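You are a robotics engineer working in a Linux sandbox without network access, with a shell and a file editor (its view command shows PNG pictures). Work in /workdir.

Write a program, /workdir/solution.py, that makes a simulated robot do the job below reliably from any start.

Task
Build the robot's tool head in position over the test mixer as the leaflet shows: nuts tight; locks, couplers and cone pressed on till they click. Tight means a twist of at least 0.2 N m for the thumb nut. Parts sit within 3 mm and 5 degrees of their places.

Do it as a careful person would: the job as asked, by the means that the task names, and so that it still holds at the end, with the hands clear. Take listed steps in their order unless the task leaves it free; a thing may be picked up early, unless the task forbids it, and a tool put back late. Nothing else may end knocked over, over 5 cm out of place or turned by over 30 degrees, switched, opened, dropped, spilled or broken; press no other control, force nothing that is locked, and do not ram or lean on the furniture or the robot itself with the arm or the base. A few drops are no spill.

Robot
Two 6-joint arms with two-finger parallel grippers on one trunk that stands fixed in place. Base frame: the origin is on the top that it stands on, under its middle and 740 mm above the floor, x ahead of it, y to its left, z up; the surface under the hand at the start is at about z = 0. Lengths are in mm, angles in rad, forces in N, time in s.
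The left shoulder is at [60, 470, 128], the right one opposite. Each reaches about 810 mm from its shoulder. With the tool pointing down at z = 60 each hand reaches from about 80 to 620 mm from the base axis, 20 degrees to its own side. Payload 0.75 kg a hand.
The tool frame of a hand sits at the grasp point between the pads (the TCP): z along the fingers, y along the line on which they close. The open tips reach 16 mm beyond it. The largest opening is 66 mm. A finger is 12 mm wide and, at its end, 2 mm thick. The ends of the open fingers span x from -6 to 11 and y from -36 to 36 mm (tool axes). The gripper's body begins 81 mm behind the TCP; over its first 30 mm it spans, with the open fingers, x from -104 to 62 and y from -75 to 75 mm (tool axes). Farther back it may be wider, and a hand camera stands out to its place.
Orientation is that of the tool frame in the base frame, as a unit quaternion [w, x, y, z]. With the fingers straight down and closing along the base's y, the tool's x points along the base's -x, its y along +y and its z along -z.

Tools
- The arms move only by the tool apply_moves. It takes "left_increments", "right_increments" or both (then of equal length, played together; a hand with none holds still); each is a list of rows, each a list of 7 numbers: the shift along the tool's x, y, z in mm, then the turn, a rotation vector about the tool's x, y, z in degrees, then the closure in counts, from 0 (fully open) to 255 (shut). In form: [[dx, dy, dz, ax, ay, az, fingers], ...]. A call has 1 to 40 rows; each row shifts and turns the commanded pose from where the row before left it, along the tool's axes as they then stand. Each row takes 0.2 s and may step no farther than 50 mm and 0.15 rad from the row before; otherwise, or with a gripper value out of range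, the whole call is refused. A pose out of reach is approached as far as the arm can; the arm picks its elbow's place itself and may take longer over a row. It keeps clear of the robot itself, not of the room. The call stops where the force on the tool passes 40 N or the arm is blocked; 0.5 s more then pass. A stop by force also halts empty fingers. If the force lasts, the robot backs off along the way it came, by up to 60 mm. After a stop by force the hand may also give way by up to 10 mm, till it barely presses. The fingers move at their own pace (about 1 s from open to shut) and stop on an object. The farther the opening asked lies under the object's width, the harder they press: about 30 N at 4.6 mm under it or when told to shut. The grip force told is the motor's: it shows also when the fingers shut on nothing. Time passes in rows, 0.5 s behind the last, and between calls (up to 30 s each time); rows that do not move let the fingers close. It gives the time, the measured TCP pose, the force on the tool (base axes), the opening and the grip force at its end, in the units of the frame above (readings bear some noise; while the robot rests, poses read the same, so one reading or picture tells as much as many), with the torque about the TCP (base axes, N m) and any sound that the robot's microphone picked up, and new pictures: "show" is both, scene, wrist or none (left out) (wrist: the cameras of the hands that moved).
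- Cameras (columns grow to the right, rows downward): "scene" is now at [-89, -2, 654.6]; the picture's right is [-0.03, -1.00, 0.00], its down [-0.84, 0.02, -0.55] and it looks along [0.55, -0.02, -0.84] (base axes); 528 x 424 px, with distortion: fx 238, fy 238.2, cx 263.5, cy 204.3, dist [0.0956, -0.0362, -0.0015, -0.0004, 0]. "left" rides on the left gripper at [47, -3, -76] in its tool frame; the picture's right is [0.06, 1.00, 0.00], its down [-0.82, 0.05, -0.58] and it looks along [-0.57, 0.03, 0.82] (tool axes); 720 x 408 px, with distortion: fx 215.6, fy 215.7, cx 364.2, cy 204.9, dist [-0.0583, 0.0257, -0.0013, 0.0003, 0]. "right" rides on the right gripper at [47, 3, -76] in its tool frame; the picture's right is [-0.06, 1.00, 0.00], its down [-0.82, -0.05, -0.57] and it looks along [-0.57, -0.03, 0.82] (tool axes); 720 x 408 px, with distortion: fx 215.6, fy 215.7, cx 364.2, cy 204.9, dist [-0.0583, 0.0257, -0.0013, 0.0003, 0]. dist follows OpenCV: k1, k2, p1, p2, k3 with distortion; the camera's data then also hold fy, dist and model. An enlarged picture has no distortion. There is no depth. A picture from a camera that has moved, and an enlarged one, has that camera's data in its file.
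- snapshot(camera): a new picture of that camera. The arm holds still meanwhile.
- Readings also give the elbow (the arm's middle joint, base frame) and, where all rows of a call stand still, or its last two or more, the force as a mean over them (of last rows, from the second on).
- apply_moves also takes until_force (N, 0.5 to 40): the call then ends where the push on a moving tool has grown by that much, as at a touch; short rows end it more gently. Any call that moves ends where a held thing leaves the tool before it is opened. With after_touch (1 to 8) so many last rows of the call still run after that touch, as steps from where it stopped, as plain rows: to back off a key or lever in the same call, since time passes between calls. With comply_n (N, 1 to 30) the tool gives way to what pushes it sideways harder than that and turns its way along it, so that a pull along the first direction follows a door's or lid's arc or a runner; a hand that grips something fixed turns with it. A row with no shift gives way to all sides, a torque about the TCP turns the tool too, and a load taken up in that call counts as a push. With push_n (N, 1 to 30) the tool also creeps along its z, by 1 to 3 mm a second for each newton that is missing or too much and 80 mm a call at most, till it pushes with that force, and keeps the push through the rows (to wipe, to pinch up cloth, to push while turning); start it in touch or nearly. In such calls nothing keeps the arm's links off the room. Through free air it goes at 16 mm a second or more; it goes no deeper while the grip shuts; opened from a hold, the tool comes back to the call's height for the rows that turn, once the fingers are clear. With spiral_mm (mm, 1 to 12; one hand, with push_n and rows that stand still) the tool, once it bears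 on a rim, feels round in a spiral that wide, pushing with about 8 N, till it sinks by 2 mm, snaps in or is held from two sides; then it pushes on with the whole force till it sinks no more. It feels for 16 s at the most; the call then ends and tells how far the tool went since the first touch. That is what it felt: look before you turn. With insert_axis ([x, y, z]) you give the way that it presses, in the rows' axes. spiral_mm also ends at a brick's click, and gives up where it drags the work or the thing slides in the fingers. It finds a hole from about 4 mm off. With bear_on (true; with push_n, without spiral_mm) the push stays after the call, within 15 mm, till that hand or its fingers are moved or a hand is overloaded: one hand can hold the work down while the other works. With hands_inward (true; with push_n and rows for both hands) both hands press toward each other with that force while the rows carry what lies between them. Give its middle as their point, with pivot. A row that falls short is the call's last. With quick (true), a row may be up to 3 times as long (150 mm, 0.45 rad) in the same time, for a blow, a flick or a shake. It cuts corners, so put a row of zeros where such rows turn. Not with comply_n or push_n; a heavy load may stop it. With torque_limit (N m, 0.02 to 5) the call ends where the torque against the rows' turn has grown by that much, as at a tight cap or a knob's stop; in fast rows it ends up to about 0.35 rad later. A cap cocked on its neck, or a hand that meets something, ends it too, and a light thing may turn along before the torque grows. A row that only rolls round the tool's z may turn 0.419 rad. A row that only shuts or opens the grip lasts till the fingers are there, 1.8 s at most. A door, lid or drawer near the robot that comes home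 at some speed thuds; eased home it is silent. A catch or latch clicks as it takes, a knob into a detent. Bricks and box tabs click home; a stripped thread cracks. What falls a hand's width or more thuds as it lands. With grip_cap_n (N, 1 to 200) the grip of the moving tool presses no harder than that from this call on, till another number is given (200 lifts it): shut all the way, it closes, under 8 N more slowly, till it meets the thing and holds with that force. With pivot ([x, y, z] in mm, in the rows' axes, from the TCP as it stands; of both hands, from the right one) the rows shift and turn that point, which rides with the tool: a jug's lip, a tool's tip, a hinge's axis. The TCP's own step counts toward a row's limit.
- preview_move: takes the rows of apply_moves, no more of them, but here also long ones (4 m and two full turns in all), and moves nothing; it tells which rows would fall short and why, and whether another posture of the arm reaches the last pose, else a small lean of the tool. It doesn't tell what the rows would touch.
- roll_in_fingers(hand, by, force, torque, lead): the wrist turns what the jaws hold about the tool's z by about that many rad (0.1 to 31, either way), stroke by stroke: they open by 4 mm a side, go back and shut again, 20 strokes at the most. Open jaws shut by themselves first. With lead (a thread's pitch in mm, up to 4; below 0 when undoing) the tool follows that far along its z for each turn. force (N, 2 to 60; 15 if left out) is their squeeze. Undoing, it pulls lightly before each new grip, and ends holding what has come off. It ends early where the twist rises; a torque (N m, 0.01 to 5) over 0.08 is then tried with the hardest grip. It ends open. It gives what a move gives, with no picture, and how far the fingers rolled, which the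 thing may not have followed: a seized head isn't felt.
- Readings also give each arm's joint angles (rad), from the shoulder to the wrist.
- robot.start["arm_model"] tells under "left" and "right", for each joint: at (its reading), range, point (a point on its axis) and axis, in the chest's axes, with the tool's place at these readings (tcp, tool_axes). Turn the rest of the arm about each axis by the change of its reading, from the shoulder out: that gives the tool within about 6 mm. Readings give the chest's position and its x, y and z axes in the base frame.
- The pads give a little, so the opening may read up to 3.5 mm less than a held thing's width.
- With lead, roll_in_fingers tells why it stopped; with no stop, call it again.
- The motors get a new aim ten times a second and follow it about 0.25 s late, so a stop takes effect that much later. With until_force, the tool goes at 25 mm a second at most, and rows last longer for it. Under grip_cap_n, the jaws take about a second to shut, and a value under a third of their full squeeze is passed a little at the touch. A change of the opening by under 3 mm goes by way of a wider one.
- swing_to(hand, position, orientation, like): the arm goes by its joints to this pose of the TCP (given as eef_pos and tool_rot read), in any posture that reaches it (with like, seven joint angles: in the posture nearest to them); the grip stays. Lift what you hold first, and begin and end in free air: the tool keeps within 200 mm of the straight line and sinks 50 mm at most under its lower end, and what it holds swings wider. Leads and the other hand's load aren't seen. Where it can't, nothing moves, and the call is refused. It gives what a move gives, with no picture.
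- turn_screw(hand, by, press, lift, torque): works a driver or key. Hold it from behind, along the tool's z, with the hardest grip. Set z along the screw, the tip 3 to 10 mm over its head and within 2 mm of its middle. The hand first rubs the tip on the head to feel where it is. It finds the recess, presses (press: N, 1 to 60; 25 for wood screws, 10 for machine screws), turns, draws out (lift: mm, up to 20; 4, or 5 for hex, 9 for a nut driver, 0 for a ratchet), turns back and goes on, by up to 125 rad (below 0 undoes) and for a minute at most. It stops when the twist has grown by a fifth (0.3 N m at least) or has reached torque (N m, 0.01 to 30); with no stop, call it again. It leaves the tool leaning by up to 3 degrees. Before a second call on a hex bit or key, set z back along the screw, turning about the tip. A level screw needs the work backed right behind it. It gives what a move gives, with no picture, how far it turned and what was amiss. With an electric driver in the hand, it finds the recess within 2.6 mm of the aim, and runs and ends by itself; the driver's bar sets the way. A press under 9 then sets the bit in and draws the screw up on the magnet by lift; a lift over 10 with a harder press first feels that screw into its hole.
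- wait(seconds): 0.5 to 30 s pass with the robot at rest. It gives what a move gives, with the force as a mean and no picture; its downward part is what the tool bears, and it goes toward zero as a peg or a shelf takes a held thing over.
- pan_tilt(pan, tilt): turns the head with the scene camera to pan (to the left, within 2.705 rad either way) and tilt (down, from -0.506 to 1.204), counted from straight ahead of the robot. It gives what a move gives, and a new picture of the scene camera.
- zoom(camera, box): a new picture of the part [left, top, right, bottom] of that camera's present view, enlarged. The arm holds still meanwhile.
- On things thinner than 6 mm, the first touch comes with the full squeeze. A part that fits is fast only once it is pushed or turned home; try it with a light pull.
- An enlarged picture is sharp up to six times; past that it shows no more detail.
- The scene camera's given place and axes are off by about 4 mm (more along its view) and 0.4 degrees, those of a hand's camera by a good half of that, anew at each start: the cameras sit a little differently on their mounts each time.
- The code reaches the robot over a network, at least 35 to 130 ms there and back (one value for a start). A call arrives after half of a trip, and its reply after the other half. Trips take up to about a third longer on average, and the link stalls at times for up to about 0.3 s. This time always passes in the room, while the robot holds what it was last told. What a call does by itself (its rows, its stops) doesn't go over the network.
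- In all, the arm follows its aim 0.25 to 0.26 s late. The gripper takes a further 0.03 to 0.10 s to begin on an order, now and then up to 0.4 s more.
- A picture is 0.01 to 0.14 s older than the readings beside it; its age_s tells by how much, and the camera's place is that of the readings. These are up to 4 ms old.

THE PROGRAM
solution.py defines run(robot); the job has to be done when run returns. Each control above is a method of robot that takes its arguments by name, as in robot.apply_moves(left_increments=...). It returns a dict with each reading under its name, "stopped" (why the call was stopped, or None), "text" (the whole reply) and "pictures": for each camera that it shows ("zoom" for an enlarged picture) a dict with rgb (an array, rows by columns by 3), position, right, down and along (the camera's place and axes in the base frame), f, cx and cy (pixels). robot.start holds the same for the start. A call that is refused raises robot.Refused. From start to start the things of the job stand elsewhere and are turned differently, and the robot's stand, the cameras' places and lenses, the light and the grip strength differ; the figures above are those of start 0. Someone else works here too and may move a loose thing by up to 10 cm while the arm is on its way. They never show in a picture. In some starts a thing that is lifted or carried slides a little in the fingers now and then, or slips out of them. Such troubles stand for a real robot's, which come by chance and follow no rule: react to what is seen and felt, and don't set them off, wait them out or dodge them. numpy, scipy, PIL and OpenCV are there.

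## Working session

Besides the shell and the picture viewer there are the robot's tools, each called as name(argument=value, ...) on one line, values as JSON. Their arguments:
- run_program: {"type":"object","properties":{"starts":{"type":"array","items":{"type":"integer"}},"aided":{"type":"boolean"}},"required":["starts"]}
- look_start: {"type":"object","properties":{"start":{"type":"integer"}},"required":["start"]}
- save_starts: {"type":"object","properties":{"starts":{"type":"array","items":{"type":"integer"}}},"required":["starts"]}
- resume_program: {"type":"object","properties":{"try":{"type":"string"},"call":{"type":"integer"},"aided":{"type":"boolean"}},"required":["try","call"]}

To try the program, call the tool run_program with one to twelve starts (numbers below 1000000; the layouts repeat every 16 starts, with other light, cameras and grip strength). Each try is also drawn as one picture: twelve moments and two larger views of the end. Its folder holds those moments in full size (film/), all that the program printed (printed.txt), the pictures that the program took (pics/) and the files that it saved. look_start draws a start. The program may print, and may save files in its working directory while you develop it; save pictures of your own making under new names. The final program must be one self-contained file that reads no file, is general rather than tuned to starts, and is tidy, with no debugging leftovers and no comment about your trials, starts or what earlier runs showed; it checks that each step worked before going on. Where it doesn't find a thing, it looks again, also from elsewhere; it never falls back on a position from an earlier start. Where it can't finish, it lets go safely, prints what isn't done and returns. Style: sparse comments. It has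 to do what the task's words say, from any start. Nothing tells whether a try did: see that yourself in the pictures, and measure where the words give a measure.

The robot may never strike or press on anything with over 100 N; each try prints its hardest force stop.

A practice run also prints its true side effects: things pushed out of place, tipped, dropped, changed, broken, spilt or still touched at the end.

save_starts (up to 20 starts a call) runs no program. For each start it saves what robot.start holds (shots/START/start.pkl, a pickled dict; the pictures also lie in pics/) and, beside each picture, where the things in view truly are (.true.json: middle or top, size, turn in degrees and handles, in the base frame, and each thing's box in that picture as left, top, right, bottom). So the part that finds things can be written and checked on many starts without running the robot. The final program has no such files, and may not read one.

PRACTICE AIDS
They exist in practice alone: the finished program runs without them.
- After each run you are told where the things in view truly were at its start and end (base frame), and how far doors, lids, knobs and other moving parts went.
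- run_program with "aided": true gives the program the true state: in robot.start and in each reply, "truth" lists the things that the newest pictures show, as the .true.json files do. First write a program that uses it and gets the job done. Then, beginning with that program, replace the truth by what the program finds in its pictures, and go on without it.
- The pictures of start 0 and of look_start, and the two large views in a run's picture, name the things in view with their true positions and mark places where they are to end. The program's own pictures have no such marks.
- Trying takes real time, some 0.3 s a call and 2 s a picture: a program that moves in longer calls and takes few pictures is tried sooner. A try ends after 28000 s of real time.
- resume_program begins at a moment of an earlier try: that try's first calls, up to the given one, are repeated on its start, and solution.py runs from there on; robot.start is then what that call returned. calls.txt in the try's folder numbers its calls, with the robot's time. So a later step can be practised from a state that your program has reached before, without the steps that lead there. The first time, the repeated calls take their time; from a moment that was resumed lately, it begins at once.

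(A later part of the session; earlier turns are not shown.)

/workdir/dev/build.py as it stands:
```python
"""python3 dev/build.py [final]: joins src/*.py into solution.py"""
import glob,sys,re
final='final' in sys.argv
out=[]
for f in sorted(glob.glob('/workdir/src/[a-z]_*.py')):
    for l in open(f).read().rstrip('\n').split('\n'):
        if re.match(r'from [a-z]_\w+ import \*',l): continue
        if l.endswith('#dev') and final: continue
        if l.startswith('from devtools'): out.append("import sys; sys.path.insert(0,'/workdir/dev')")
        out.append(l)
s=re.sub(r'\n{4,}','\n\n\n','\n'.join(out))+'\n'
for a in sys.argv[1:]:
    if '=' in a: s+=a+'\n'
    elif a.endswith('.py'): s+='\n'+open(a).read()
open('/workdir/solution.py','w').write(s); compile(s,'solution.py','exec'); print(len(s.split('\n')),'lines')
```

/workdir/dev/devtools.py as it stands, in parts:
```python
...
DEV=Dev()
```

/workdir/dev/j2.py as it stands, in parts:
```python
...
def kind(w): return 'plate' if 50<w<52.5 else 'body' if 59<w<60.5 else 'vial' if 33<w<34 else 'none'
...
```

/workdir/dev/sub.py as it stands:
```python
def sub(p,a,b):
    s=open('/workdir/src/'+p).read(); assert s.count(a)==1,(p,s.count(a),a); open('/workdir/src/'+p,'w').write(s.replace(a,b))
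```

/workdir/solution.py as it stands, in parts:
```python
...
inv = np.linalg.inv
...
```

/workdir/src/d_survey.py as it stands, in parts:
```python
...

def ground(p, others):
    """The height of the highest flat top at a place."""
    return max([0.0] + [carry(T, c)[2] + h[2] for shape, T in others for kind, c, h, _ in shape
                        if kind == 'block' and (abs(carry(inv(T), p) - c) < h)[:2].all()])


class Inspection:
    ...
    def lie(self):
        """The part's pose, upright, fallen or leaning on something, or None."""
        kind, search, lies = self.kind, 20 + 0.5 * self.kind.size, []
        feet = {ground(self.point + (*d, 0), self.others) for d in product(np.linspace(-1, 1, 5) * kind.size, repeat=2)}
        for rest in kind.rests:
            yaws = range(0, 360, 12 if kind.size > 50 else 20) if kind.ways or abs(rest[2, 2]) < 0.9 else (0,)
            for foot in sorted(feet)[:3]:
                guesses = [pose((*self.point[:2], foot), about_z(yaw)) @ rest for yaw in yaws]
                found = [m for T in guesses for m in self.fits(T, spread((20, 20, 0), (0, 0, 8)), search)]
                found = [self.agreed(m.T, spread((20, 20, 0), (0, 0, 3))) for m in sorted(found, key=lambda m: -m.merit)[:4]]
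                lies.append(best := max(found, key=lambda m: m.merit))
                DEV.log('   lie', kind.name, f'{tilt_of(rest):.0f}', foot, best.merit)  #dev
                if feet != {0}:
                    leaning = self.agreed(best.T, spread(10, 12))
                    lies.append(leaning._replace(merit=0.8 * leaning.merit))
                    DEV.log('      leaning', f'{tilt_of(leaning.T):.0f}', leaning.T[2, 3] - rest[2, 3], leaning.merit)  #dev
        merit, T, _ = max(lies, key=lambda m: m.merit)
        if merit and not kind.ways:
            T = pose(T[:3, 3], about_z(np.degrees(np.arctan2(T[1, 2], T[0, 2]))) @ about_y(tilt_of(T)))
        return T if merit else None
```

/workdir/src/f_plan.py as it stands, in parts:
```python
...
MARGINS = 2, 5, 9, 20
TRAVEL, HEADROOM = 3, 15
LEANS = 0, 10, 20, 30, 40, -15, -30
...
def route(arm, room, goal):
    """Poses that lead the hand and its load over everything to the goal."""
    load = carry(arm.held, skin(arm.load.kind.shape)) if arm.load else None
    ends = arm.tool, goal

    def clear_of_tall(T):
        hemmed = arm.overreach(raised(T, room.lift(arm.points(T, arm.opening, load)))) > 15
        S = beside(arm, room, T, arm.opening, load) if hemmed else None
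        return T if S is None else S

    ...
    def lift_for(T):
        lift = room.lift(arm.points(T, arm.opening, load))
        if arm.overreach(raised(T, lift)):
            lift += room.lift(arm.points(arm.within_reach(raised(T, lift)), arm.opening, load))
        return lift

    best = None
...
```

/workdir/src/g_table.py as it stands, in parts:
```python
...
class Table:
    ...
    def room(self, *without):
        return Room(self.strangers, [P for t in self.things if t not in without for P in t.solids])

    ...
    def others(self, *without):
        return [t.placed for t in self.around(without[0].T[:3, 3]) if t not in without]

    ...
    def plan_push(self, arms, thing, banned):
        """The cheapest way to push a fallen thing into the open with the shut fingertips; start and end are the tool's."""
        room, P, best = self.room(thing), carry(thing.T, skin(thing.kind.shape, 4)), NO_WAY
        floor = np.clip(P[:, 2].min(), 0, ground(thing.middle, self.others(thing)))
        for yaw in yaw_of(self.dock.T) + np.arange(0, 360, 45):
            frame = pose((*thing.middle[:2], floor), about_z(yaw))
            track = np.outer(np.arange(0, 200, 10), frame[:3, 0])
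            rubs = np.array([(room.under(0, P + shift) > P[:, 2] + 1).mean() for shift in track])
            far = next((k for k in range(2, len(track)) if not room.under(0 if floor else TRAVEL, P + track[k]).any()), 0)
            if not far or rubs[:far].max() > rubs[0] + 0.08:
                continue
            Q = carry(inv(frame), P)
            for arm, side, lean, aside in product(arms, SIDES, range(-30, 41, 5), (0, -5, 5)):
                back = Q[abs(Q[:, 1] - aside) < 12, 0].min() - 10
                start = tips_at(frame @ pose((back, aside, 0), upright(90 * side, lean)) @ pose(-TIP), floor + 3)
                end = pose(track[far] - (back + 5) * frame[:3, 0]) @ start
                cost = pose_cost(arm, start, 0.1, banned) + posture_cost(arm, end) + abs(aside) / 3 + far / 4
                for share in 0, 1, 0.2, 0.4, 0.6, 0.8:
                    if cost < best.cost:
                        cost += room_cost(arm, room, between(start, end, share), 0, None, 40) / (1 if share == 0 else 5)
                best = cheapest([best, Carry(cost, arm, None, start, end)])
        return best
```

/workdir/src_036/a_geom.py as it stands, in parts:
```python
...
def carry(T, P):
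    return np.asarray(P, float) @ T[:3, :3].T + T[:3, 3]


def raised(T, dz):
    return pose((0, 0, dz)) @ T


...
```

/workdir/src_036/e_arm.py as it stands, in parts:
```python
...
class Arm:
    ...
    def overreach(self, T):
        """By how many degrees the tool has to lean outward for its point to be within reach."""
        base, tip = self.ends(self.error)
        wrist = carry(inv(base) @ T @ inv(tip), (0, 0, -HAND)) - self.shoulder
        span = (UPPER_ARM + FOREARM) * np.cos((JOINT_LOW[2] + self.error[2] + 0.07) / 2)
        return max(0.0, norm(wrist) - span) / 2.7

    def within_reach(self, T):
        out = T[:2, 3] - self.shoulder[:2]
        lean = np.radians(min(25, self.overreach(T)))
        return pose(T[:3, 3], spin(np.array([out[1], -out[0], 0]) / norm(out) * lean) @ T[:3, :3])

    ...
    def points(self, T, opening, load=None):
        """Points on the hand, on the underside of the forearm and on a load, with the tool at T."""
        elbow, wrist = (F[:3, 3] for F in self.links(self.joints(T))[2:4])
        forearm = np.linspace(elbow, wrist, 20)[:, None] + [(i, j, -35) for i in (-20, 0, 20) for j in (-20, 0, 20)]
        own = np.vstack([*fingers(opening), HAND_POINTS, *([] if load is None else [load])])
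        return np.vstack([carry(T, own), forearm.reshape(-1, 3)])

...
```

```bash
cd /workdir; cp -r src src_038; PYTHONPATH=dev python3 - <<'E'
from sub import sub
sub('f_plan.py',"TRAVEL, HEADROOM = 3, 15","TRAVEL, HEADROOM, SLIDE = 3, 15, 14")
sub('f_plan.py',"""        lift = room.lift(arm.points(T, arm.opening, load))
        if arm.overreach(raised(T, lift)):
            lift += room.lift(arm.points(arm.within_reach(raised(T, lift)), arm.opening, load))
        return lift
""","""        lift = room.lift(arm.points(T, arm.opening, None if load is None else load + (0, 0, SLIDE)))
        if arm.overreach(raised(T, lift)):
            lift = room.lift(arm.points(T, arm.opening, load))
            lift += room.lift(arm.points(arm.within_reach(raised(T, lift)), arm.opening, load))
        return lift
""")
sub('f_plan.py','''    """Poses that lead the hand and its load over everything to the goal."""''','''    """Poses that lead the hand and its load over everything to the goal; where reach allows, the load has room to slide."""''')
sub('d_survey.py','''def ground(p, others):
    """The height of the highest flat top at a place."""
    return max([0.0] + [carry(T, c)[2] + h[2] for shape, T in others for kind, c, h, _ in shape
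                        if kind == 'block' and (abs(carry(inv(T), p) - c) < h)[:2].all()])
''','''def levels(p, others):
    """The heights of the flat tops at a place."""
    return [carry(T, c)[2] + h[2] for shape, T in others for kind, c, h, _ in shape
            if kind == 'block' and (abs(carry(inv(T), p) - c) < h)[:2].all()] or [0.0]
''')
sub('d_survey.py','''        feet = {ground(self.point + (*d, 0), self.others) for d in product(np.linspace(-1, 1, 5) * kind.size, repeat=2)}
''','''        around = product(np.linspace(-1, 1, 5) * kind.size, repeat=2)
        feet = {max(levels(self.point + (*d, 0), self.others)) for d in around}
''')
sub('d_survey.py','''                lies.append(best := max(found, key=lambda m: m.merit))
''','''                best = max(found, key=lambda m: m.merit)
                borne = foot in levels(carry(best.T, self.centre), self.others)
                lies.append(best._replace(merit=best.merit * (1 if borne else 0.7)))
''')
sub('d_survey.py',"foot, best.merit)  #dev","foot, best.merit, borne)  #dev")
sub('g_table.py',"ground(thing.middle, self.others(thing))","max(levels(thing.middle, self.others(thing)))")
E
cat dev/lie2.py; grep -h "examined" runs/03[5-8]_start*/dev.txt | wc -l; for r in runs/03[5-8]_start*; do grep -A3 "examined" $r/dev.txt | grep -E "examined|truth" | sed 's/  */ /g; s/\[ /[/g' | awk -v r=$(basename $r) '{print r, $0}'; done | awk '/examined/{n=split($0,a,"\\["); split(a[4],b," "); z=b[3]+0; print}' | grep -E "038|037" | cut -c1-150
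```

```text
"""lie2.py RUN:call ... : repeats 'examined' lines of runs offline"""
from replay import *
import glob
KINDS={k.name:k for k in WANTED}
ims=[];lab=[]
def crop(pic,p,half,px):
    uv=pic.project(p); h=half*pic.scale(p); M=np.array([[px/2/h,0,px/2-uv[0]*px/2/h],[0,px/2/h,px/2-uv[1]*px/2/h]])
    return cv2.warpAffine(pic.rgb,M,(px,px))
verbose='-v' in sys.argv
for a in sys.argv[1:]:
    if a=='-v': continue
    run,call=a.split(':'); call=int(call); lines=open(f'/workdir/runs/{run}/dev.txt').read().split('\n')
    i=next(i for i,l in enumerate(lines) if l.startswith(f'[{call}] ## examined'))
    k=int([l for l in lines[:i] if '## STATE' in l][-1].split()[3]); j,r=job_at(run,k)
    kind=next(v for n,v in KINDS.items() if n in lines[i]); pt=np.array(re.findall(r'\[([^\]]*)\]',lines[i])[1].split(),float)
    truth=[l.split('truth')[1] for l in lines[i+1:i+3] if 'truth' in l]
    ns=[n for n in range(call-7,call+1) if r.L[n][0]=='zoom' and r.L[n][1]['camera']!='scene'][-3:]
    V=[picture_at(j,r,n) for n in ns]; t=j.table
    t.loose=[x for x in t.loose if x.kind is not kind or kind.sunk and norm(x.middle[:2]-pt[:2])>28]
    DEV.log=(lambda *a: print(*[f'{x:.2f}' if isinstance(x,float) else x for x in a],end=' |')) if verbose else lambda *a: None
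    t0=time.process_time(); others=t.around(pt); T=Inspection(kind,pt,V,others).lie()
    print('\n' if verbose else '',a,kind.name,None if T is None else (round(tilt_of(T)),carry(T,(0,0,kind.height/2))),'truth',truth,round(time.process_time()-t0),'s',flush=True)
    for v in V:
        if T is not None: v.rgb=draw.overlay(v,[([(kind.shape,T)],[o.placed for o in others])],1)
        ims.append(crop(v,pt,kind.size*1.3+18,190)); lab.append(str(call))
draw.sheet(ims,'/workdir/m.png',6,lab)
319
035_start0 [1037] ## examined air coupler [198.3 -356. 7. ]
037_start18 [154] ## examined gripper finger [294.4 -270.2 14. ] 0.00 [273.1 -254.7 0. ] [-0. -0. 1.]
037_start18 [379] ## examined air coupler [208.3 -226.8 7. ] 90.00 [224.8 -238.4 7.5] [-0.8 0.6 -0. ]
037_start18 [404] ## examined air coupler [134.2 -149.9 13.3] 0.00 [134.7 -149.7 0. ] [0. 0. 1.]
037_start18 [603] ## examined thumb nut [288.1 -347.7 12.5] 180.00 [279.6 -340.7 33.6] [-0. 0. -1.]
037_start18 [627] ## examined thumb nut [409.5 -401.4 12.9] 90.00 [409.2 -392.9 13. ] [0. -1. -0.]
037_start18 [655] ## examined thumb nut [135. -174.6 6.8] 0.00 [135.8 -174.4 -0. ] [-0. 0. 1.]
037_start18 [735] ## examined changer cone [489. -270. 15.] 0.00 [486.4 -269.1 -0. ] [0. 0. 1.]
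037_start19 [144] ## examined gripper finger [218.9 -248.6 14. ] 82.00 [252.7 -246.1 13.7] [-1. -0. 0.1]
037_start19 [169] ## examined gripper finger [186.6 -173.9 28.5] 0.00 [189.7 -173.7 0. ] [-0. -0. 1.]
037_start19 [262] ## examined gripper finger [132.9 -121.8 14. ] 86.00 [134.6 -154.5 3.8] [0. 1. 0.1]
037_start19 [286] ## examined gripper finger [159.8 -174.7 5.8] 86.00 [186.6 -174.9 3.8] [-1. 0. 0.1]
037_start19 [312] ## examined gripper finger [110.8 -151.7 28.5] 0.00 [110.1 -151.6 0. ] [-0. 0. 1.]
037_start19 [369] ## examined dock lock [434.4 -196.7 9. ] 0.00 [431.7 -196. 0. ] [0. 0. 1.]
037_start19 [484] ## examined finger sensor [419.2 -221.1 7. ] 90.00 [440.5 -225.2 7. ] [-1. 0.2 -0. ]
037_start19 [509] ## examined finger sensor [386. -399.9 7. ] 90.00 [385.2 -415.5 7. ] [0. 1. -0.]
037_start19 [535] ## examined finger sensor [135.1 -149.8 16.4] 0.00 [133.9 -150.6 0. ] [0. 0. 1.]
037_start19 [612] ## examined air coupler [319.3 -247.4 7. ] 90.00 [292.4 -246.4 13.5] [1. -0.1 -0. ]
037_start19 [643] ## examined air coupler [313.4 -247. 7. ] 90.00 [287.5 -244.6 7.5] [1. -0.1 0. ]
037_start19 [668] ## examined air coupler [385.7 -400. 7.5] 90.00 [385.3 -413. 7.5] [0. 1. 0.]
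037_start19 [695] ## examined air coupler [135.3 -148.7 13.3] 0.00 [135.1 -148.3 0. ] [0. 0. 1.]
037_start20 [137] ## examined gripper finger [237. -206.4 14. ] 0.00 [219.5 -194.4 0. ] [-0. 0. 1.]
037_start20 [312] ## examined finger sensor [290.4 -187.7 7. ] 90.00 [289.6 -211.3 7. ] [0. 1. 0.]
037_start20 [338] ## examined finger sensor [335.7 -300.2 7. ] 90.00 [335.5 -321.3 7. ] [-0. 1. -0.]
037_start20 [363] ## examined finger sensor [110.2 -123.9 16.4] 0.00 [110.5 -126. 0. ] [0. 0. 1.]
037_start20 [442] ## examined air coupler [275.1 -195.6 7. ] 90.00 [253.6 -181.4 13.5] [0.8 -0.6 -0. ]
037_start20 [466] ## examined air coupler [274.8 -198. 7. ] 90.00 [253.2 -183. 7.5] [0.8 -0.6 -0. ]
037_start20 [491] ## examined air coupler [273.5 -198.1 7. ] 90.00 [251.9 -184.6 7.5] [0.8 -0.6 0. ]
037_start20 [670] ## examined thumb nut [108.6 -150.5 12.5] 0.00 [109.5 -149.7 -0. ] [0. 0. 1.]
037_start21 [136] ## examined gripper finger [357.6 -225.9 14. ] 97.64 [328.4 -240.1 20.3] [0.9 0.4 -0.1]
037_start21 [160] ## examined gripper finger [384.8 -216.5 14. ] 86.00 [337.3 -239.8 3.8] [0.8 0.6 0.1]
037_start21 [189] ## examined gripper finger [185.8 -149.8 28.5] 86.00 [154.7 -151. 3.8] [1. -0. 0.1]
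037_start21 [208] ## examined gripper finger [138. -206.7 14. ] 86.00 [108.3 -206.5 3.8] [1. -0. 0.1]
037_start21 [233] ## examined gripper finger [135.1 -150.3 5.8] 86.00 [164.3 -151.4 3.8] [-1. 0. 0.1]
037_start21 [281] ## examined dock lock [367.9 -262. 9. ] 0.00 [367.5 -262.1 0. ] [0. 0. 1.]
037_start21 [408] ## examined finger sensor [409.6 -296.9 7. ] 90.00 [398.7 -318.6 7. ] [0.4 0.9 0. ]
037_start21 [433] ## examined finger sensor [385.2 -274.9 16.3] 0.00 [384.7 -275.8 0. ] [0. 0. 1.]
037_start21 [506] ## examined air coupler [254.2 -261.4 7. ] 90.00 [241.7 -276.6 17.5] [0.3 1. 0. ]
037_start21 [532] ## examined air coupler [256.7 -263.6 7. ] 90.00 [242.9 -277.8 17.5] [0.3 1. -0. ]
037_start21 [585] ## examined air coupler [384. -325.9 7.5] 90.00 [381.6 -313. 7.5] [-0. -1. 0.]
037_start21 [611] ## examined air coupler [384.3 -398.8 13.3] 0.00 [384.1 -400. 0. ] [-0. 0. 1.]
037_start21 [871] ## examined changer cone [409.8 -529. 15. ] 0.00 [407.3 -525.9 -0. ] [0. 0. 1.]
037_start23 [137] ## examined gripper finger [307.8 -244.4 14. ] 86.00 [280.9 -251.2 3.8] [1. 0.2 0.1]
037_start23 [180] ## examined dock lock [445.7 -269. 9. ] 180.00 [444.2 -267.1 17.7] [-0. -0. -1.]
037_start23 [207] ## examined dock lock [385. -350.4 8.8] 90.00 [384.2 -341.4 8.8] [-0. -1. 0.]
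037_start23 [233] ## examined dock lock [134.3 -150.6 8.8] 0.00 [134.3 -151.2 0. ] [0. 0. 1.]
037_start23 [308] ## examined gripper body [131.7 48.4 15. ] 0.00 [125.5 47.7 -0. ] [-0. 0. 1.]
037_start23 [369] ## examined finger sensor [429.3 -244.1 7. ] 90.00 [402.1 -248.6 7. ] [1. 0.2 0. ]
037_start23 [394] ## examined finger sensor [185.4 -175.3 7. ] 90.00 [202.4 -174.8 7. ] [-1. -0. -0.]
037_start23 [419] ## examined finger sensor [135.4 -150.1 16.4] 0.00 [134.9 -152.4 0. ] [-0. 0. 1.]
037_start23 [489] ## examined air coupler [246. -227.4 7. ] 90.00 [235.3 -246.9 7.5] [0.4 0.9 -0. ]
037_start24 [140] ## examined gripper finger [303.2 -252.6 14. ] 0.00 [278.8 -236.2 0. ] [0. 0. 1.]
037_start24 [304] ## examined finger sensor [325.2 -228. 7. ] 90.00 [349.2 -222.6 7. ] [-1. -0.2 -0. ]
037_start24 [343] ## examined air coupler [260.7 -250.3 7. ] 90.00 [241.4 -262.4 7.5] [0.8 0.6 -0. ]
038_start25 [145] ## examined gripper finger [300.2 -208.5 14. ] 0.00 [278.4 -198.3 6. ] [-0. -0. 1.]
038_start25 [173] ## examined gripper finger [305.5 -189.2 14. ] 0.00 [284.4 -178.6 0. ] [0. -0. 1.]
038_start25 [335] ## examined finger sensor [405.1 -103. 7. ] 90.00 [423.2 -88.2 7. ] [-0.8 -0.6 -0. ]
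038_start25 [364] ## examined finger sensor [421.9 -213.6 7. ] 90.00 [435.2 -230.6 7. ] [-0.7 0.8 -0. ]
038_start25 [388] ## examined finger sensor [110.6 -150.2 7. ] 90.00 [126.6 -151.1 7. ] [-1. -0. -0.]
038_start25 [414] ## examined finger sensor [186. -199.6 7. ] 90.00 [174.7 -188.5 7. ] [0.7 -0.7 -0. ]
038_start25 [439] ## examined finger sensor [435.2 -324.6 16.4] 0.00 [433. -325.7 0. ] [0. 0. 1.]
038_start25 [489] ## examined finger sensor [135.9 -150.3 16.4] 0.00 [136.6 -153.2 0. ] [0. 0. 1.]
038_start25 [541] ## examined air coupler [341. -298.6 7. ] 100.06 [338.5 -270.2 29.4] [-0.5 -0.9 -0.2]
038_start25 [568] ## examined air coupler [361.9 -187.1 7. ] 90.00 [377.2 -173.3 7.5] [-0.8 -0.6 -0. ]
038_start25 [592] ## examined air coupler [110.9 -150.3 7.5] 90.00 [125.7 -153.4 7.5] [-1. 0. -0.]
038_start25 [616] ## examined air coupler [185.2 -249.8 7.5] 90.00 [200.4 -249.6 7.5] [-1. 0. 0.]
038_start25 [643] ## examined air coupler [135.1 -148.8 13.3] 0.00 [135.4 -150.3 0. ] [0. 0. 1.]
038_start25 [693] ## examined air coupler [134.9 -150.2 13.3] 0.00 [135.1 -151.4 0. ] [0. 0. 1.]
038_start26 [124] ## examined carrier plate [151.2 59.8 15. ] 0.00 [153.6 59.1 10. ] [0. -0. 1.]
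038_start26 [156] ## examined carrier plate [151.7 59.5 15. ] 0.00 [153.9 59.1 0. ] [-0. -0. 1.]
038_start26 [214] ## examined gripper finger [278.2 -225.2 14. ] 70.55 [276.6 -253.7 5.1] [-0. 0.9 0.3]
038_start26 [280] ## examined gripper finger [191.2 -218.7 14. ] 86.00 [184.1 -227.6 3.8] [0.7 0.7 0.1]
038_start26 [302] ## examined gripper finger [173.8 -170.9 14. ] 86.00 [151.6 -190.7 3.8] [0.8 0.6 0.1]
038_start26 [326] ## examined gripper finger [109.1 -149.8 5.8] 86.00 [89.4 -130.3 3.8] [0.7 -0.7 0.1]
038_start26 [350] ## examined gripper finger [108.7 -150.8 28.5] 0.00 [109. -152.4 0. ] [-0. -0. 1.]
038_start26 [496] ## examined gripper body [155.1 -38.4 15. ] 0.00 [150.1 -37.9 0. ] [0. -0. 1.]
038_start26 [557] ## examined finger sensor [313.3 -354.2 7. ] 90.00 [322.2 -340.2 27. ] [-1. 0. -0.]
038_start26 [587] ## examined finger sensor [352. -251.5 7. ] 90.00 [370. -250.4 7. ] [-1. 0.1 -0. ]
038_start26 [614] ## examined finger sensor [385.1 -399.4 7. ] 90.00 [385.7 -416.2 7. ] [-0. 1. 0.]
038_start26 [636] ## examined finger sensor [407.3 -247.6 7. ] 90.00 [425.5 -245.3 7. ] [-1. 0. -0.]
038_start26 [662] ## examined finger sensor [135.3 -150.7 16.4] 0.00 [134.9 -152.1 0. ] [0. 0. 1.]
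038_start26 [711] ## examined finger sensor [385.1 -399.2 7. ] 90.00 [385.3 -414.9 7. ] [-0. 1. 0.]
038_start26 [737] ## examined finger sensor [134.5 -151.2 16.4] 0.00 [134.5 -152.7 0. ] [-0. 0. 1.]
038_start26 [786] ## examined air coupler [202.5 -259.7 7. ] 90.00 [222.6 -252.8 7.5] [-1. -0.2 -0. ]
038_start26 [813] ## examined air coupler [264.5 -238.2 7. ] 90.00 [271.1 -213.9 7.5] [-0.4 -0.9 -0. ]
038_start26 [839] ## examined air coupler [184.7 -125.2 13.3] 0.00 [185.3 -125.5 0. ] [0. 0. 1.]
038_start26 [885] ## examined air coupler [133.9 -125.7 7.5] 90.00 [149. -126.7 7.5] [-1. -0. -0.]
038_start26 [911] ## examined air coupler [135.5 -149.9 13.3] 0.00 [135.8 -151.3 -0. ] [0. 0. 1.]
038_start27 [146] ## examined gripper finger [304.6 -252. 14. ] 0.00 [279.3 -233.8 0. ] [-0. 0. 1.]
038_start27 [363] ## examined finger sensor [364.1 -241.8 7. ] 180.00 [355.7 -234. 32.7] [0. 0. -1.]
038_start27 [391] ## examined finger sensor [283.6 -227.6 7. ] 90.00 [303.8 -228.2 17. ] [-1. 0.1 -0. ]
038_start27 [410] ## examined finger sensor [396.9 -228.9 7. ] 90.00 [407.2 -216.6 7. ] [-0.9 -0.5 -0. ]
038_start27 [432] ## examined finger sensor [210.6 -209.6 7. ] 90.00 [227.7 -223. 7. ] [-0.7 0.7 0. ]
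038_start27 [456] ## examined finger sensor [134.9 -173. 7. ] 90.00 [123.4 -162.7 7. ] [0.7 -0.7 0. ]
038_start27 [485] ## examined finger sensor [409.6 -400.8 16.4] 0.00 [408.4 -401.4 0. ] [0. 0. 1.]
038_start27 [534] ## examined finger sensor [435.2 -400. 16.4] 0.00 [435. -400.1 0. ] [0. 0. 1.]
038_start27 [585] ## examined air coupler [228.7 -411.5 7. ] 90.00 [207.2 -392.5 7.5] [0.8 -0.6 0. ]
038_start27 [652] ## examined air coupler [164.5 -330.5 7. ] 90.00 [174.8 -307. 7.5] [-0.5 -0.9 0. ]
038_start27 [677] ## examined air coupler [110.9 -150.5 7.5] 90.00 [121.2 -140. 7.5] [-0.7 -0.7 -0. ]
038_start27 [703] ## examined air coupler [434.7 -400.7 13.3] 0.00 [435.1 -399.7 0. ] [-0. -0. 1.]
038_start28 [94] ## examined carrier plate [321. 117.9 15. ] 0.00 [323.9 120.7 -0. ] [-0. -0. 1.]
038_start28 [171] ## examined gripper finger [290.6 -260.5 14. ] 0.00 [270.4 -247.4 0. ] [-0. -0. 1.]
038_start28 [200] ## examined gripper finger [262.3 -340.2 14. ] 86.00 [259.8 -304. 23.8] [-0.1 -1. 0.1]
038_start28 [258] ## examined gripper finger [385.5 -400.3 28.5] 0.00 [386.4 -399.8 0. ] [-0. 0. 1.]
038_start28 [320] ## examined dock lock [479.4 -186. 9. ] 0.00 [481.8 -188.3 0. ] [0. 0. 1.]
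038_start28 [466] ## examined finger sensor [354.5 -244. 7. ] 90.00 [334.7 -226.3 7. ] [0.7 -0.7 -0. ]
038_start28 [511] ## examined finger sensor [383.7 -239.3 7. ] 90.00 [374.7 -215.5 7. ] [0.4 -0.9 -0. ]
038_start28 [537] ## examined finger sensor [135.5 -149.9 7. ] 90.00 [151.9 -149.8 7. ] [-1. -0. -0.]
038_start28 [563] ## examined finger sensor [134.7 -149.9 16.4] 0.00 [134.9 -151.4 0. ] [0. 0. 1.]
038_start28 [615] ## examined air coupler [383. -384.6 7. ] 90.00 [404.4 -384. 7.5] [-1. -0.1 -0. ]
038_start28 [642] ## examined air coupler [339.6 -590. 7. ] 90.00 [317.7 -603. 7.5] [0.9 0.4 -0. ]
038_start28 [670] ## examined air coupler [135.1 -149.7 7.5] 90.00 [137. -162.7 7.5] [-0. 1. 0.]
038_start28 [694] ## examined air coupler [384.2 -325.9 7.5] 90.00 [384.8 -339.6 7.5] [0. 1. 0.]
038_start28 [720] ## examined air coupler [185.9 -125.7 13.3] 0.00 [186.7 -127.5 0. ] [0. 0. 1.]
038_start28 [768] ## examined air coupler [135.4 -149.4 13.3] 0.00 [136.5 -148.9 0. ] [0. 0. 1.]
038_start30 [119] ## examined gripper finger [281.4 -188.2 14. ] 10.04 [260.6 -183.8 7.4] [0. 0.2 1. ]
038_start30 [175] ## examined gripper finger [129.6 -163.6 14. ] 86.00 [133.3 -135.4 3.8] [0. -1. 0.1]
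038_start30 [219] ## examined gripper finger [58.6 -156.1 14. ] 86.00 [64.2 -127.6 3.8] [-0.1 -1. 0.1]
038_start30 [243] ## examined gripper finger [159.5 -175.2 5.8] 86.00 [137.7 -154.6 3.8] [0.7 -0.7 0.1]
038_start30 [267] ## examined gripper finger [109.1 -151.1 28.5] 0.00 [108.6 -152.8 -0. ] [-0. 0. 1.]
038_start30 [413] ## examined finger sensor [348.6 -129.3 7. ] 0.00 [335.9 -126.1 0. ] [-0. 0. 1.]
038_start30 [484] ## examined air coupler [246.5 -128.3 7. ] 90.00 [265.1 -135.9 7.5] [-0.9 0.4 -0. ]
038_start30 [512] ## examined air coupler [334. -143.9 7. ] 90.00 [308.4 -141.3 7.5] [1. -0.1 0. ]
038_start30 [536] ## examined air coupler [202.2 -109.3 7. ] 90.00 [200.6 -132.3 7.5] [0.1 1. 0. ]
038_start30 [558] ## examined air coupler [393.3 -165.4 7. ] 90.00 [394.2 -140.7 7.5] [-0.1 -1. -0. ]
038_start30 [583] ## examined air coupler [135.8 -149.3 7.5] 90.00 [149.1 -149.5 7.5] [-1. 0. -0.]
038_start30 [607] ## examined air coupler [159.6 -200.2 13.3] 0.00 [159.5 -200.9 -0. ] [0. 0. 1.]
038_start30 [654] ## examined air coupler [135.4 -150. 13.3] 0.00 [135.4 -150.9 0. ] [0. 0. 1.]
```

```bash
cd /workdir/dev; export MALLOC_TRIM_THRESHOLD_=1000000000 MALLOC_MMAP_THRESHOLD_=1000000000; (python3 lie2.py 038_start26:124 037_start19:612 037_start20:442 037_start21:506 037_start21:532 038_start25:145 038_start27:391 > /tmp/l1.txt 2>&1 &) ; python3 lie2.py 037_start18:603 038_start26:557 038_start28:200 038_start26:214 037_start21:136 038_start25:541 038_start30:119 2>&1 | tail -20; sleep 20; cat /tmp/l1.txt
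```

```text
 037_start18:603 thumb nut (180, array([ 279.6, -340.7,   26.8])) truth [' [282.0, -334.0, 27.0] 180'] 9 s
 038_start26:557 finger sensor (90, array([ 305.8, -339.8,   27. ])) truth [' [325.0, -285.0, 23.0] 0', ' [305.0, -340.0, 27.0] 90'] 7 s
 038_start28:200 gripper finger (86, array([ 255.9, -332.1,   25.8])) truth [' [263.0, -332.0, 26.0] 86'] 37 s
 038_start26:214 gripper finger (71, array([ 276.3, -226.8,   14.8])) truth [' [265.0, -285.0, 35.0] 0', ' [275.0, -227.0, 11.0] 72'] 38 s
 037_start21:136 gripper finger (95, array([ 353.9, -226.6,   14.7])) truth [' [357.0, -222.0, 13.0] 99'] 37 s
 038_start25:541 air coupler (90, array([ 332. , -281.9,   27.5])) truth [' [328.0, -284.0, 27.0] 101', ' [325.0, -355.0, 26.0] 0'] 12 s
 038_start30:119 gripper finger (10, array([ 260.7, -179.1,   35.6])) truth [' [264.0, -182.0, 34.0] 10', ' [265.0, -240.0, 35.0] 0'] 35 s
 038_start26:124 carrier plate (0, array([153.6,  59.6,  43. ])) truth [' [152.0, 58.0, 43.0] 0'] 81 s
 037_start19:612 air coupler (90, array([ 306.6, -246.5,    7.5])) truth [' [312.0, -247.0, 8.0] 90'] 14 s
 037_start20:442 air coupler (90, array([ 264.6, -188.8,    7.5])) truth [' [268.0, -190.0, 8.0] 95'] 15 s
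Traceback (most recent call last):
  File "/workdir/dev/lie2.py", line 14, in <module>
    k=int([l for l in lines[:i] if '## STATE' in l][-1].split()[3]); j,r=job_at(run,k)
                                                                         ~~~~~~^^^^^^^
  File "/workdir/dev/replay.py", line 24, in job_at
    DEV.robot=Count; DEV.G=vars(j_job); DEV.load(j,f'/workdir/runs/{run}/state_{k}.pkl',vars(j_job)); r.n=Count.n; DEV.robot=None
                                        ~~~~~~~~^^^^^^^^^^^^^^^^^^^^^^^^^^^^^^^^^^^^^^^^^^^^^^^^^^^^
  File "/workdir/dev/devtools.py", line 64, in load
    d=U(open(path,'rb')).load()
EOFError: Ran out of input
```

```bash
cd /workdir; cat dev/mc.py | head -70
```

```text
"""python3 dev/mc.py N LAYOUT...: how often a moved part has no plan"""
import os; os.environ['OMP_NUM_THREADS']=os.environ['OPENBLAS_NUM_THREADS']='1'
import sys,time,glob,pickle; sys.path[:0]=['/workdir/dev','/workdir/src']
import rec
import j_job
from j_job import *
np.set_printoptions(linewidth=200,suppress=True,precision=0)
RUN={0:'028_start0',1:'031_start17',2:'022_start2',3:'028_start3',4:'028_start4',5:'028_start5',6:'031_start22',7:'028_start7',13:'031_start29',**{k:f'031_start{k}' for k in(8,9,10,11,12,14,15)}}
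class R: pass
def make(run,k=0):
    r=R(); r.start=rec.load('/workdir/runs/011_start0')[0][2]; r.start['pictures']={c:rec.rgb(p) for c,p in r.start['pictures'].items()}
    j=Job(r); DEV.load(j,f'/workdir/runs/{run}/state_{k}.pkl',j_job.__dict__); return j
def main(N,s):
    rng=np.random.default_rng(s); j=make(RUN[s]); t=j.table; out=[]; t0=time.time(); bad=[]; n=[0]
    def trial(thing,seat):
        T0=thing.T; room=t.room(thing); foot=skin(thing.kind.shape); k=0
        while k<N:
            a=rng.uniform(0,7); thing.T=pose(T0[:3,3]+rng.uniform(50,100)*np.array([np.cos(a),np.sin(a),0]),about_z(rng.uniform(-30,30))@T0[:3,:3])
            if room.under(2,carry(thing.T,foot)).any() or not on_table(thing.T[:2,3]): k+=0.05; continue
            k+=1; n[0]+=1
            if not t.can_pick(j.arms,thing): bad.append((s,thing.kind.name,thing.T[:2,3].round().tolist(),round(yaw_of(thing.T)),len(t.built)))
        thing.T=T0
    def can_pick(arms,thing):
        room=t.room(thing); kind=thing.kind
        return any(hold(arm,room,kind,thing.T,g,max(40,thing.caught+6)).cost<np.inf for g in [*grips(kind),*(peg_grips() if kind is BAR else [])] for arm in arms)
    t.can_pick=can_pick
    def pick(thing,way):
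        arm=way.arm
        if not thing.kind.sunk: trial(thing,None)
        arm.tool=arm.rest; arm.opening=opening_for(thing.kind)
        try: route(arm,t.room(),above(arm,way.start@way.grip.T,60))
        except Trouble: out.append('NOROUTE1')
        t.loose.remove(thing); arm.load=thing; arm.held=inv(way.grip.T); arm.tool=above(arm,way.start@way.grip.T,50)
        try: route(arm,t.room(),raised(way.end,thing.kind.entry+20)@way.grip.T)
        except Trouble: out.append('NOROUTE')
        out.append(f"{thing.kind.name.split()[-1]}:{arm.side[0]}{180-tilt_of(way.grip.T):.0f}/{way.cost:.1f}"+('@' if way.end[2,3]==0 else '')+('PEG' if way.grip.width==11.5 else ''))
    def mount(arm,T): arm.load.T=T; t.built.append(arm.load); arm.load=None
    def down(arm,T): arm.load.T=T; t.loose.append(arm.load); arm.load=None
    j.pick,j.mount,j.set_down=pick,mount,down
    for kind,parent,places in STEPS:
        for _ in range(6):
            seats=j.seats(parent,places)
            if not seats: break
            try: j.advance(kind,seats)
            except Trouble as e: out.append(str(e).upper()); t.built.append(Thing(kind,seats[0])); t.loose.remove(next(x for x in t.loose if x.kind is kind))
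    print(s,t.dock.T[:2,3],round(time.time()-t0),'s',' '.join(out)); print('  BAD',len(bad),'of',n[0],[b[1:] for b in bad],flush=True)
    pickle.dump(bad,open(f'/tmp/bad_{s}.pkl','wb'))
if __name__=='__main__':
    for s in sys.argv[2:]: main(int(sys.argv[1]),int(s))
```

```bash
cd /workdir; python3 dev/build.py final; cat > dev/unused.py <<'E'
import ast,collections,re
s=open('/workdir/solution.py').read(); t=ast.parse(s)
loads=collections.Counter()
for n in ast.walk(t):
    if isinstance(n,ast.Name) and isinstance(n.ctx,ast.Load): loads[n.id]+=1
    if isinstance(n,ast.Attribute) and isinstance(n.ctx,ast.Load): loads[n.attr]+=1
for n in ast.walk(t):
    if isinstance(n,(ast.FunctionDef,ast.ClassDef)) and not loads[n.name] and not n.name.startswith('__'): print('def',n.name)
    if isinstance(n,ast.Attribute) and isinstance(n.ctx,ast.Store) and not loads[n.attr]: print('attr',n.attr)
    if isinstance(n,(ast.Import,ast.ImportFrom)):
        for a in n.names:
            if not loads[a.asname or a.name]: print('import',a.name)
for n in t.body:
    if isinstance(n,ast.Assign):
        for m in ast.walk(n):
            if isinstance(m,ast.Name) and isinstance(m.ctx,ast.Store) and not loads[m.id]: print('global',m.id)
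for f in ast.walk(t):
    if isinstance(f,ast.FunctionDef):
        used={m.id for m in ast.walk(f) if isinstance(m,ast.Name) and isinstance(m.ctx,ast.Load)}
        for m in ast.walk(f):
            if isinstance(m,ast.Name) and isinstance(m.ctx,ast.Store) and m.id not in used and m.id!='_': print('local',f.name,m.id)
        for a in f.args.args:
            if a.arg not in used and a.arg!='self': print('arg',f.name,a.arg)
print('longest',sorted((len(l) for l in s.split('\n')),reverse=True)[:12], sum(len(l)>120 for l in s.split('\n')))
print(re.findall(r'.*(?:DEV|devtools|open\().*',s))
E
python3 dev/unused.py; awk 'length>120{print NR": "length}' solution.py | tr '\n' ' '
```

```text
2054 lines
def run
longest [131, 130, 129, 126, 125, 124, 124, 123, 123, 123, 122, 122] 15
[]
115: 123 470: 126 590: 122 693: 125 803: 124 1154: 129 1240: 124 1390: 121 1391: 130 1436: 122 1459: 123 1466: 122 1726: 121 1778: 123 1783: 131 
```

```bash
cd /workdir; sed -i 's/arm.tool=arm.rest; arm.opening=opening_for(thing.kind)/arm.tool=arm.rest; arm.opening=opening_for(way.grip)/' dev/mc.py; export MALLOC_TRIM_THRESHOLD_=1000000000 MALLOC_MMAP_THRESHOLD_=1000000000; (timeout 500 python3 dev/mc.py 0 0 1 3 4 5 6 7 > /tmp/m1.txt 2>&1 &); timeout 500 python3 dev/mc.py 0 8 9 10 11 12 13 14 15 2>&1 | grep -v BAD | cut -c1-420; sleep 5; grep -v BAD /tmp/m1.txt | cut -c1-420; grep -n "" src/*.py | awk -F: 'length($0)-length($1)-length($2)-2>120 && !/#dev$/' | cut -c1-220
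```

```text
8 [283. -93.] 29 s vial:r10/1.2 plate:l0/5.8@ plate:r0/0.2 finger:r0/0.9 finger:r0/1.2 lock:r0/1.3 lock:r10/5.4 body:r20/2.1 sensor:r0/0.5 sensor:r0/0.8 coupler:r0/0.5 coupler:r0/0.6 sleeve:l20/2.9 sleeve:l10/4.0@ sleeve:r0/0.8 bar:l30/8.5@PEG bar:r0/0.7 nut:r0/1.2 nut:r30/10.5@ nut:r0/0.5 cone:r0/0.8
9 [286. -52.] 24 s vial:r10/0.5 plate:l0/3.3@ plate:r0/0.2 finger:r0/0.8 finger:r15/2.2 lock:r0/1.2 lock:r10/5.8 body:l20/3.6 sensor:r0/0.5 sensor:r10/1.1 coupler:r0/0.6 coupler:r0/0.7 sleeve:l10/1.3 sleeve:l0/3.8@ sleeve:r0/0.7 NO HAND GETS AT THE FLANGE BAR nut:r0/0.7 nut:r0/6.9 cone:r0/1.3
10 [288. -97.] 55 s vial:r10/0.5 plate:l0/7.4@ plate:r0/0.2 finger:r0/0.9 finger:r0/1.2 lock:r15/3.7 lock:r30/9.1 body:l0/3.3@ body:r0/0.2 sensor:r0/0.5 sensor:r0/0.8 coupler:r0/0.5 coupler:r0/0.6 sleeve:l20/2.8 sleeve:l0/3.7@ sleeve:r0/0.7 bar:l10/3.7@ bar:r0/0.2 nut:r0/1.2 nut:r30/7.4@ nut:r0/0.5 cone:r15/2.3
11 [290. -95.] 25 s vial:r0/0.0 plate:l0/3.9@ plate:r0/0.2 finger:r0/0.9 finger:r0/1.2 lock:r10/1.1 lock:r0/4.8 body:l0/3.4@ body:r0/0.2 sensor:r0/0.5 sensor:r0/0.8 coupler:r0/0.5 coupler:r0/0.6 sleeve:l20/2.8 sleeve:l0/3.7@ sleeve:r0/0.7 bar:l10/3.6@ bar:r0/0.2 nut:r0/1.2 nut:r30/5.1@ nut:r0/0.5 cone:r0/1.1
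12 [288. -94.] 25 s vial:r0/0.6 plate:l0/3.8@ plate:r0/0.2 finger:r0/0.9 finger:r0/1.2 lock:r15/3.7 NO HAND GETS AT THE DOCK LOCK body:l0/3.3@ body:r0/0.2 sensor:r0/0.6 sensor:r0/0.9 coupler:r0/0.7 coupler:r0/0.7 sleeve:l20/2.9 sleeve:l0/3.7@ sleeve:r0/0.7 bar:l10/3.5@ bar:r0/0.2 nut:r0/1.0 nut:r30/5.1@ nut:r0/0.5 cone:r0/1.7
13 [ 292. -102.] 24 s vial:r0/0.0 plate:l0/3.9@ plate:r0/0.2 finger:r0/0.9 finger:r0/1.2 lock:r0/0.7 lock:r0/2.0 body:l0/3.5@ body:r0/0.2 sensor:r0/0.5 sensor:r0/0.8 coupler:r0/0.5 coupler:r0/0.6 sleeve:l20/3.0 sleeve:l0/3.7@ sleeve:r0/0.7 bar:l10/6.3@ bar:r0/0.2 nut:r0/1.0 nut:r30/12.0@ nut:r0/0.7 cone:r0/0.8
14 [297.   2.] 21 s vial:l0/0.4 plate:l0/1.0 finger:r10/1.3 finger:r15/2.1 lock:r15/2.4 lock:r20/3.6 body:l10/0.8 sensor:r10/1.1 sensor:r20/2.6 coupler:r0/1.2 coupler:r10/1.5 sleeve:l0/0.8 sleeve:l20/4.1 bar:l10/1.4 nut:r0/1.7 nut:r0/4.6@ nut:l0/0.9 cone:r10/1.7
15 [290.  -0.] 44 s vial:l0/0.4 plate:l0/1.3 finger:r10/1.3 finger:r15/1.8 lock:r0/1.7 NO HAND GETS AT THE DOCK LOCK body:l10/0.7 sensor:r10/1.0 sensor:r10/2.0 coupler:r0/1.1 coupler:r10/1.4 sleeve:l0/0.8 sleeve:l15/6.9@ sleeve:r0/0.8 bar:l10/2.3 nut:r0/1.5 nut:r15/4.4@ nut:l0/0.8 cone:r10/2.2
0 [287. -46.] 45 s vial:l10/1.1 plate:l0/3.4@ plate:r0/0.2 finger:r0/0.8 finger:r15/2.2 lock:r0/0.8 lock:r15/3.3 body:l20/2.7 sensor:r0/0.5 sensor:r10/1.1 coupler:r0/0.6 coupler:r0/1.0 sleeve:l10/1.2 sleeve:l15/8.3@ sleeve:r0/0.7 bar:l20/2.7 nut:r0/1.0 nut:r0/4.4 cone:r0/1.2
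1 [286. -97.] 25 s vial:r10/0.6 plate:l0/3.4@ plate:r0/0.2 finger:r0/0.9 finger:r0/1.2 lock:r0/1.2 lock:r0/1.4 body:l0/3.3@ body:r0/0.2 sensor:r0/0.5 sensor:r0/0.8 coupler:r0/0.5 coupler:r0/0.6 sleeve:l20/2.7 sleeve:l0/3.7@ sleeve:r0/0.7 bar:l20/5.4@ bar:r0/0.2 nut:r0/2.1 nut:r30/6.3@ nut:r0/0.5 cone:r0/1.5
3 [ 286. -100.] 39 s vial:r10/0.7 plate:l0/5.5@ plate:r0/0.2 finger:r0/0.9 finger:r0/1.2 lock:r15/2.3 lock:r0/2.8 body:r20/2.1 sensor:r0/0.5 sensor:r0/0.8 coupler:r0/0.5 coupler:r0/0.6 sleeve:l20/3.0 sleeve:l0/3.7@ sleeve:r0/0.7 bar:r40/9.5@ bar:r0/0.4 nut:r30/5.3@ nut:r0/0.7 nut:r30/8.2@ nut:r0/0.5 cone:r10/1.0
4 [239. -43.] 53 s vial:l10/0.8 plate:l0/4.2 finger:r0/0.8 finger:r0/1.2 lock:r0/0.8 lock:r10/2.1 body:l20/2.7 sensor:r0/0.5 sensor:r10/1.1 coupler:r10/0.6 coupler:r0/0.6 sleeve:l0/1.2 sleeve:l0/4.4@ sleeve:r0/0.8 bar:l20/2.1 nut:r0/1.6 nut:r15/5.1@ nut:r0/0.5 cone:r0/1.6
5 [ 293. -154.] 25 s vial:r0/0.3 plate:l0/3.5@ plate:r0/0.2 finger:r0/1.0 finger:r0/1.2 lock:r0/0.7 lock:r20/6.7 body:l0/3.3@ body:r0/0.2 sensor:r0/0.5 sensor:r0/0.8 coupler:r0/0.5 coupler:r0/0.7 sleeve:l0/3.7@ sleeve:r0/0.7 sleeve:l0/3.8@ sleeve:r0/0.7 bar:l20/4.8@ bar:r0/0.2 nut:r0/0.8 nut:r0/1.2 cone:r0/1.1
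6 [287. -97.] 22 s vial:r10/0.7 plate:l0/3.4@ plate:r0/0.2 finger:r0/0.9 finger:r0/1.2 lock:r0/1.5 lock:r15/2.6 body:l0/3.4@ body:r0/0.2 sensor:r0/0.5 sensor:r0/0.8 coupler:r0/0.5 coupler:r0/0.6 sleeve:l20/3.0 sleeve:l0/3.7@ sleeve:r0/0.7 bar:l0/3.6@ bar:r0/0.2 nut:r0/0.5 nut:r0/3.7 cone:r0/1.6
7 [289. -98.] 21 s vial:r10/1.8 plate:l0/7.5@ plate:r0/0.3 finger:r0/0.9 finger:r0/1.2 lock:r0/0.7 lock:r0/1.1 body:r0/0.7 sensor:r0/0.5 sensor:r0/0.8 coupler:r0/0.5 coupler:r0/0.6 sleeve:l20/2.9 sleeve:l0/3.7@ sleeve:r0/0.7 bar:r20/4.8 nut:r0/0.7 nut:r0/3.6 cone:r10/1.5
src/a_geom.py:116:            yield c + np.vstack([np.c_[r * np.cos(a), r * np.sin(a), 0 * a + z] for r, z in ((h[0], -h[2]), (h[1], h[2]))])
src/c_parts.py:76:SENSOR = Kind('finger sensor', [rod(0, 0, 14, 16.5, 32.7, soft=0.5), ring(0, 0, 7.3, 33.1), rod(0, 0, 11.8, 0, 16.5, soft=1)],
src/d_survey.py:80:        sized = [i for i in range(1, count) if 0.1 * face < area[i] < 4 * kind.radius * max(kind.height, 2 * kind.radius)]
src/d_survey.py:184:                found = [self.agreed(m.T, spread((20, 20, 0), (0, 0, 3))) for m in sorted(found, key=lambda m: -m.merit)[:4]]
src/e_arm.py:101:        dip = np.arctan2(norm(wrist[:2]), wrist[2]) - np.arctan2(FOREARM * np.sin(bend), UPPER_ARM + FOREARM * np.cos(bend))
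src/f_plan.py:94:    return [Grip(pose((-0.15 * kind.face[0] * np.sign(lean), 0, kind.height), upright(0, lean)) @ pose(-TIP - (0, 0, 0.5)), 0, 0)
src/f_plan.py:180:    """Poses that lead the hand and its load over everything to the goal; where reach allows, the load has room to slide."""
src/g_table.py:108:        yaws = range(0, 360, 45) if abs(rest[2, 2]) < 0.9 or kind.ways == 1 else range(0, 180, 45) if kind.ways else (0,)
src/g_table.py:109:        places = [pose((x, y, 0), about_z(yaw)) @ rest for x in range(110, 440, 25) for y in range(-400, 401, 25) for yaw in yaws]
src/g_table.py:155:            picks = [hold(arm, room, kind, T, grip, 40, 0.05, banned) for arm, grip in product(arms, side_grips(kind, T))]
src/g_table.py:178:        """The cheapest way to push a fallen thing into the open with the shut fingertips; start and end are the tool's."""
src/g_table.py:185:            far = next((k for k in range(2, len(track)) if not room.under(0 if floor else TRAVEL, P + track[k]).any()), 0)
src/i_mount.py:53:        if arm.slack(seat @ inv(arm.held)) < 0 or self.table.room().blocks(arm.points(seat @ inv(arm.held), kind.width)):
src/i_mount.py:108:            if self.heard('snap') > clicks or arm.force[2] > 26 or not arm.go(raised(goal, -depth), step=2, touching=True):
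src/i_mount.py:114:        pic = arm.picture(cube(carry(seat, (0, 0, kind.height / 2)), max(45, kind.radius + 10) + np.array([0, 0, kind.entry / 2])))
```

```bash
cd /workdir; sed -i 's/j_job.__dict__); return j/j_job.__dict__); j.table.seen=[]; j.table.map_strangers(); return j/' dev/mc.py; export MALLOC_TRIM_THRESHOLD_=1000000000 MALLOC_MMAP_THRESHOLD_=1000000000; timeout 500 python3 dev/mc.py 0 9 12 15 2>&1 | grep -v BAD | cut -c1-420; for s in 9 12 15; do grep -E "TROUBLE|carry (flange|dock lock)|found (flange|dock lock)" runs/031_start$s/dev.txt | sed 's/  */ /g' | head -12 | cut -c1-150; echo; done
```

```text
Traceback (most recent call last):
  File "/workdir/dev/mc.py", line 49, in <module>
    for s in sys.argv[2:]: main(int(sys.argv[1]),int(s))
                           ~~~~^^^^^^^^^^^^^^^^^^^^^^^^^
  File "/workdir/dev/mc.py", line 14, in main
    rng=np.random.default_rng(s); j=make(RUN[s]); t=j.table; out=[]; t0=time.time(); bad=[]; n=[0]
                                    ~~~~^^^^^^^^
  File "/workdir/dev/mc.py", line 12, in make
    j=Job(r); DEV.load(j,f'/workdir/runs/{run}/state_{k}.pkl',j_job.__dict__); j.table.seen=[]; j.table.map_strangers(); return j
                                                                                                ~~~~~~~~~~~~~~~~~~~~~^^
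  File "/workdir/src/g_table.py", line 94, in map_strangers
    unknown = self.overview.strangers(self.seen)
              ^^^^^^^^^^^^^^^^^^^^^^^
AttributeError: 'NoneType' object has no attribute 'strangers'
[7] ## found dock lock [ 436.5 -283. -0. ] 0.00
[41] ## found dock lock [ 357.8 -248.9 0. ] -0.00
[44] ## found flange bar [485.9 223.8 -0. ] -17.15
[48] ## TROUBLE the setting vial is not where it was
[55] ## found flange bar [481. 221.3 -0. ] -18.14
[55] ## found dock lock [ 435.8 -283.2 -0. ] 0.00
[178] ## carry dock lock right 1.30 [ 357.8 -248.9 0. ] [ 285.3 -133.9 104. ] lean 0.00
[202] ## carry dock lock right 2.25 [ 436.5 -283. -0. ] [287.2 30.1 104. ] lean 10.00
[426] ## carry flange bar left 3.04 [485.9 223.8 -0. ] [286.2 -51.9 158. ] lean 20.00
[712] ## TROUBLE the right hand does not get to its place
[743] ## TROUBLE the right hand does not get to its place
[756] ## TROUBLE the right hand does not get to its place

[7] ## found flange bar [441.8 80.1 -0. ] 29.11
[7] ## found dock lock [ 408.4 -263.9 -0. ] -0.00
[41] ## found dock lock [ 479.6 -176.5 -0. ] 0.00
[180] ## carry dock lock right 3.73 [ 408.4 -263.9 -0. ] [ 289. -176.3 104. ] lean 15.00
[212] ## TROUBLE no hand gets at the dock lock
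[219] ## found flange bar [441.4 80.9 -0. ] 29.19
[219] ## found dock lock [ 478.2 -172.7 -0. ] -0.00
[219] ## carry dock lock right 1.20 [ 479.6 -176.5 -0. ] [287.2 -12.3 104. ] lean 0.00
[451] ## carry flange bar left 3.51 [441.8 80.1 -0. ] [160. 0. 0.] lean 10.00
[467] ## carry flange bar right 0.19 [159.9 -0.5 0. ] [288.1 -94.3 158. ] lean 0.00
[710] ## TROUBLE the right hand does not get to its place

[7] ## found flange bar [501.2 151.6 -0. ] -16.25
[7] ## found dock lock [ 359.5 -127.7 -0. ] -0.00
[47] ## found dock lock [ 487.7 -131.6 -0. ] 0.00
[156] ## carry dock lock right 1.67 [ 359.5 -127.7 -0. ] [290.4 -82.2 104. ] lean 0.00
[184] ## TROUBLE no hand gets at the dock lock
[191] ## carry dock lock right 4.86 [ 487.7 -131.6 -0. ] [290.2 81.8 104. ] lean 20.00
[439] ## carry flange bar left 2.24 [501.2 151.6 -0. ] [290.3 -0.2 158. ] lean 10.00
[673] ## TROUBLE the thumb nut is not fast
[892] ## TROUBLE the thumb nut is not fast
```

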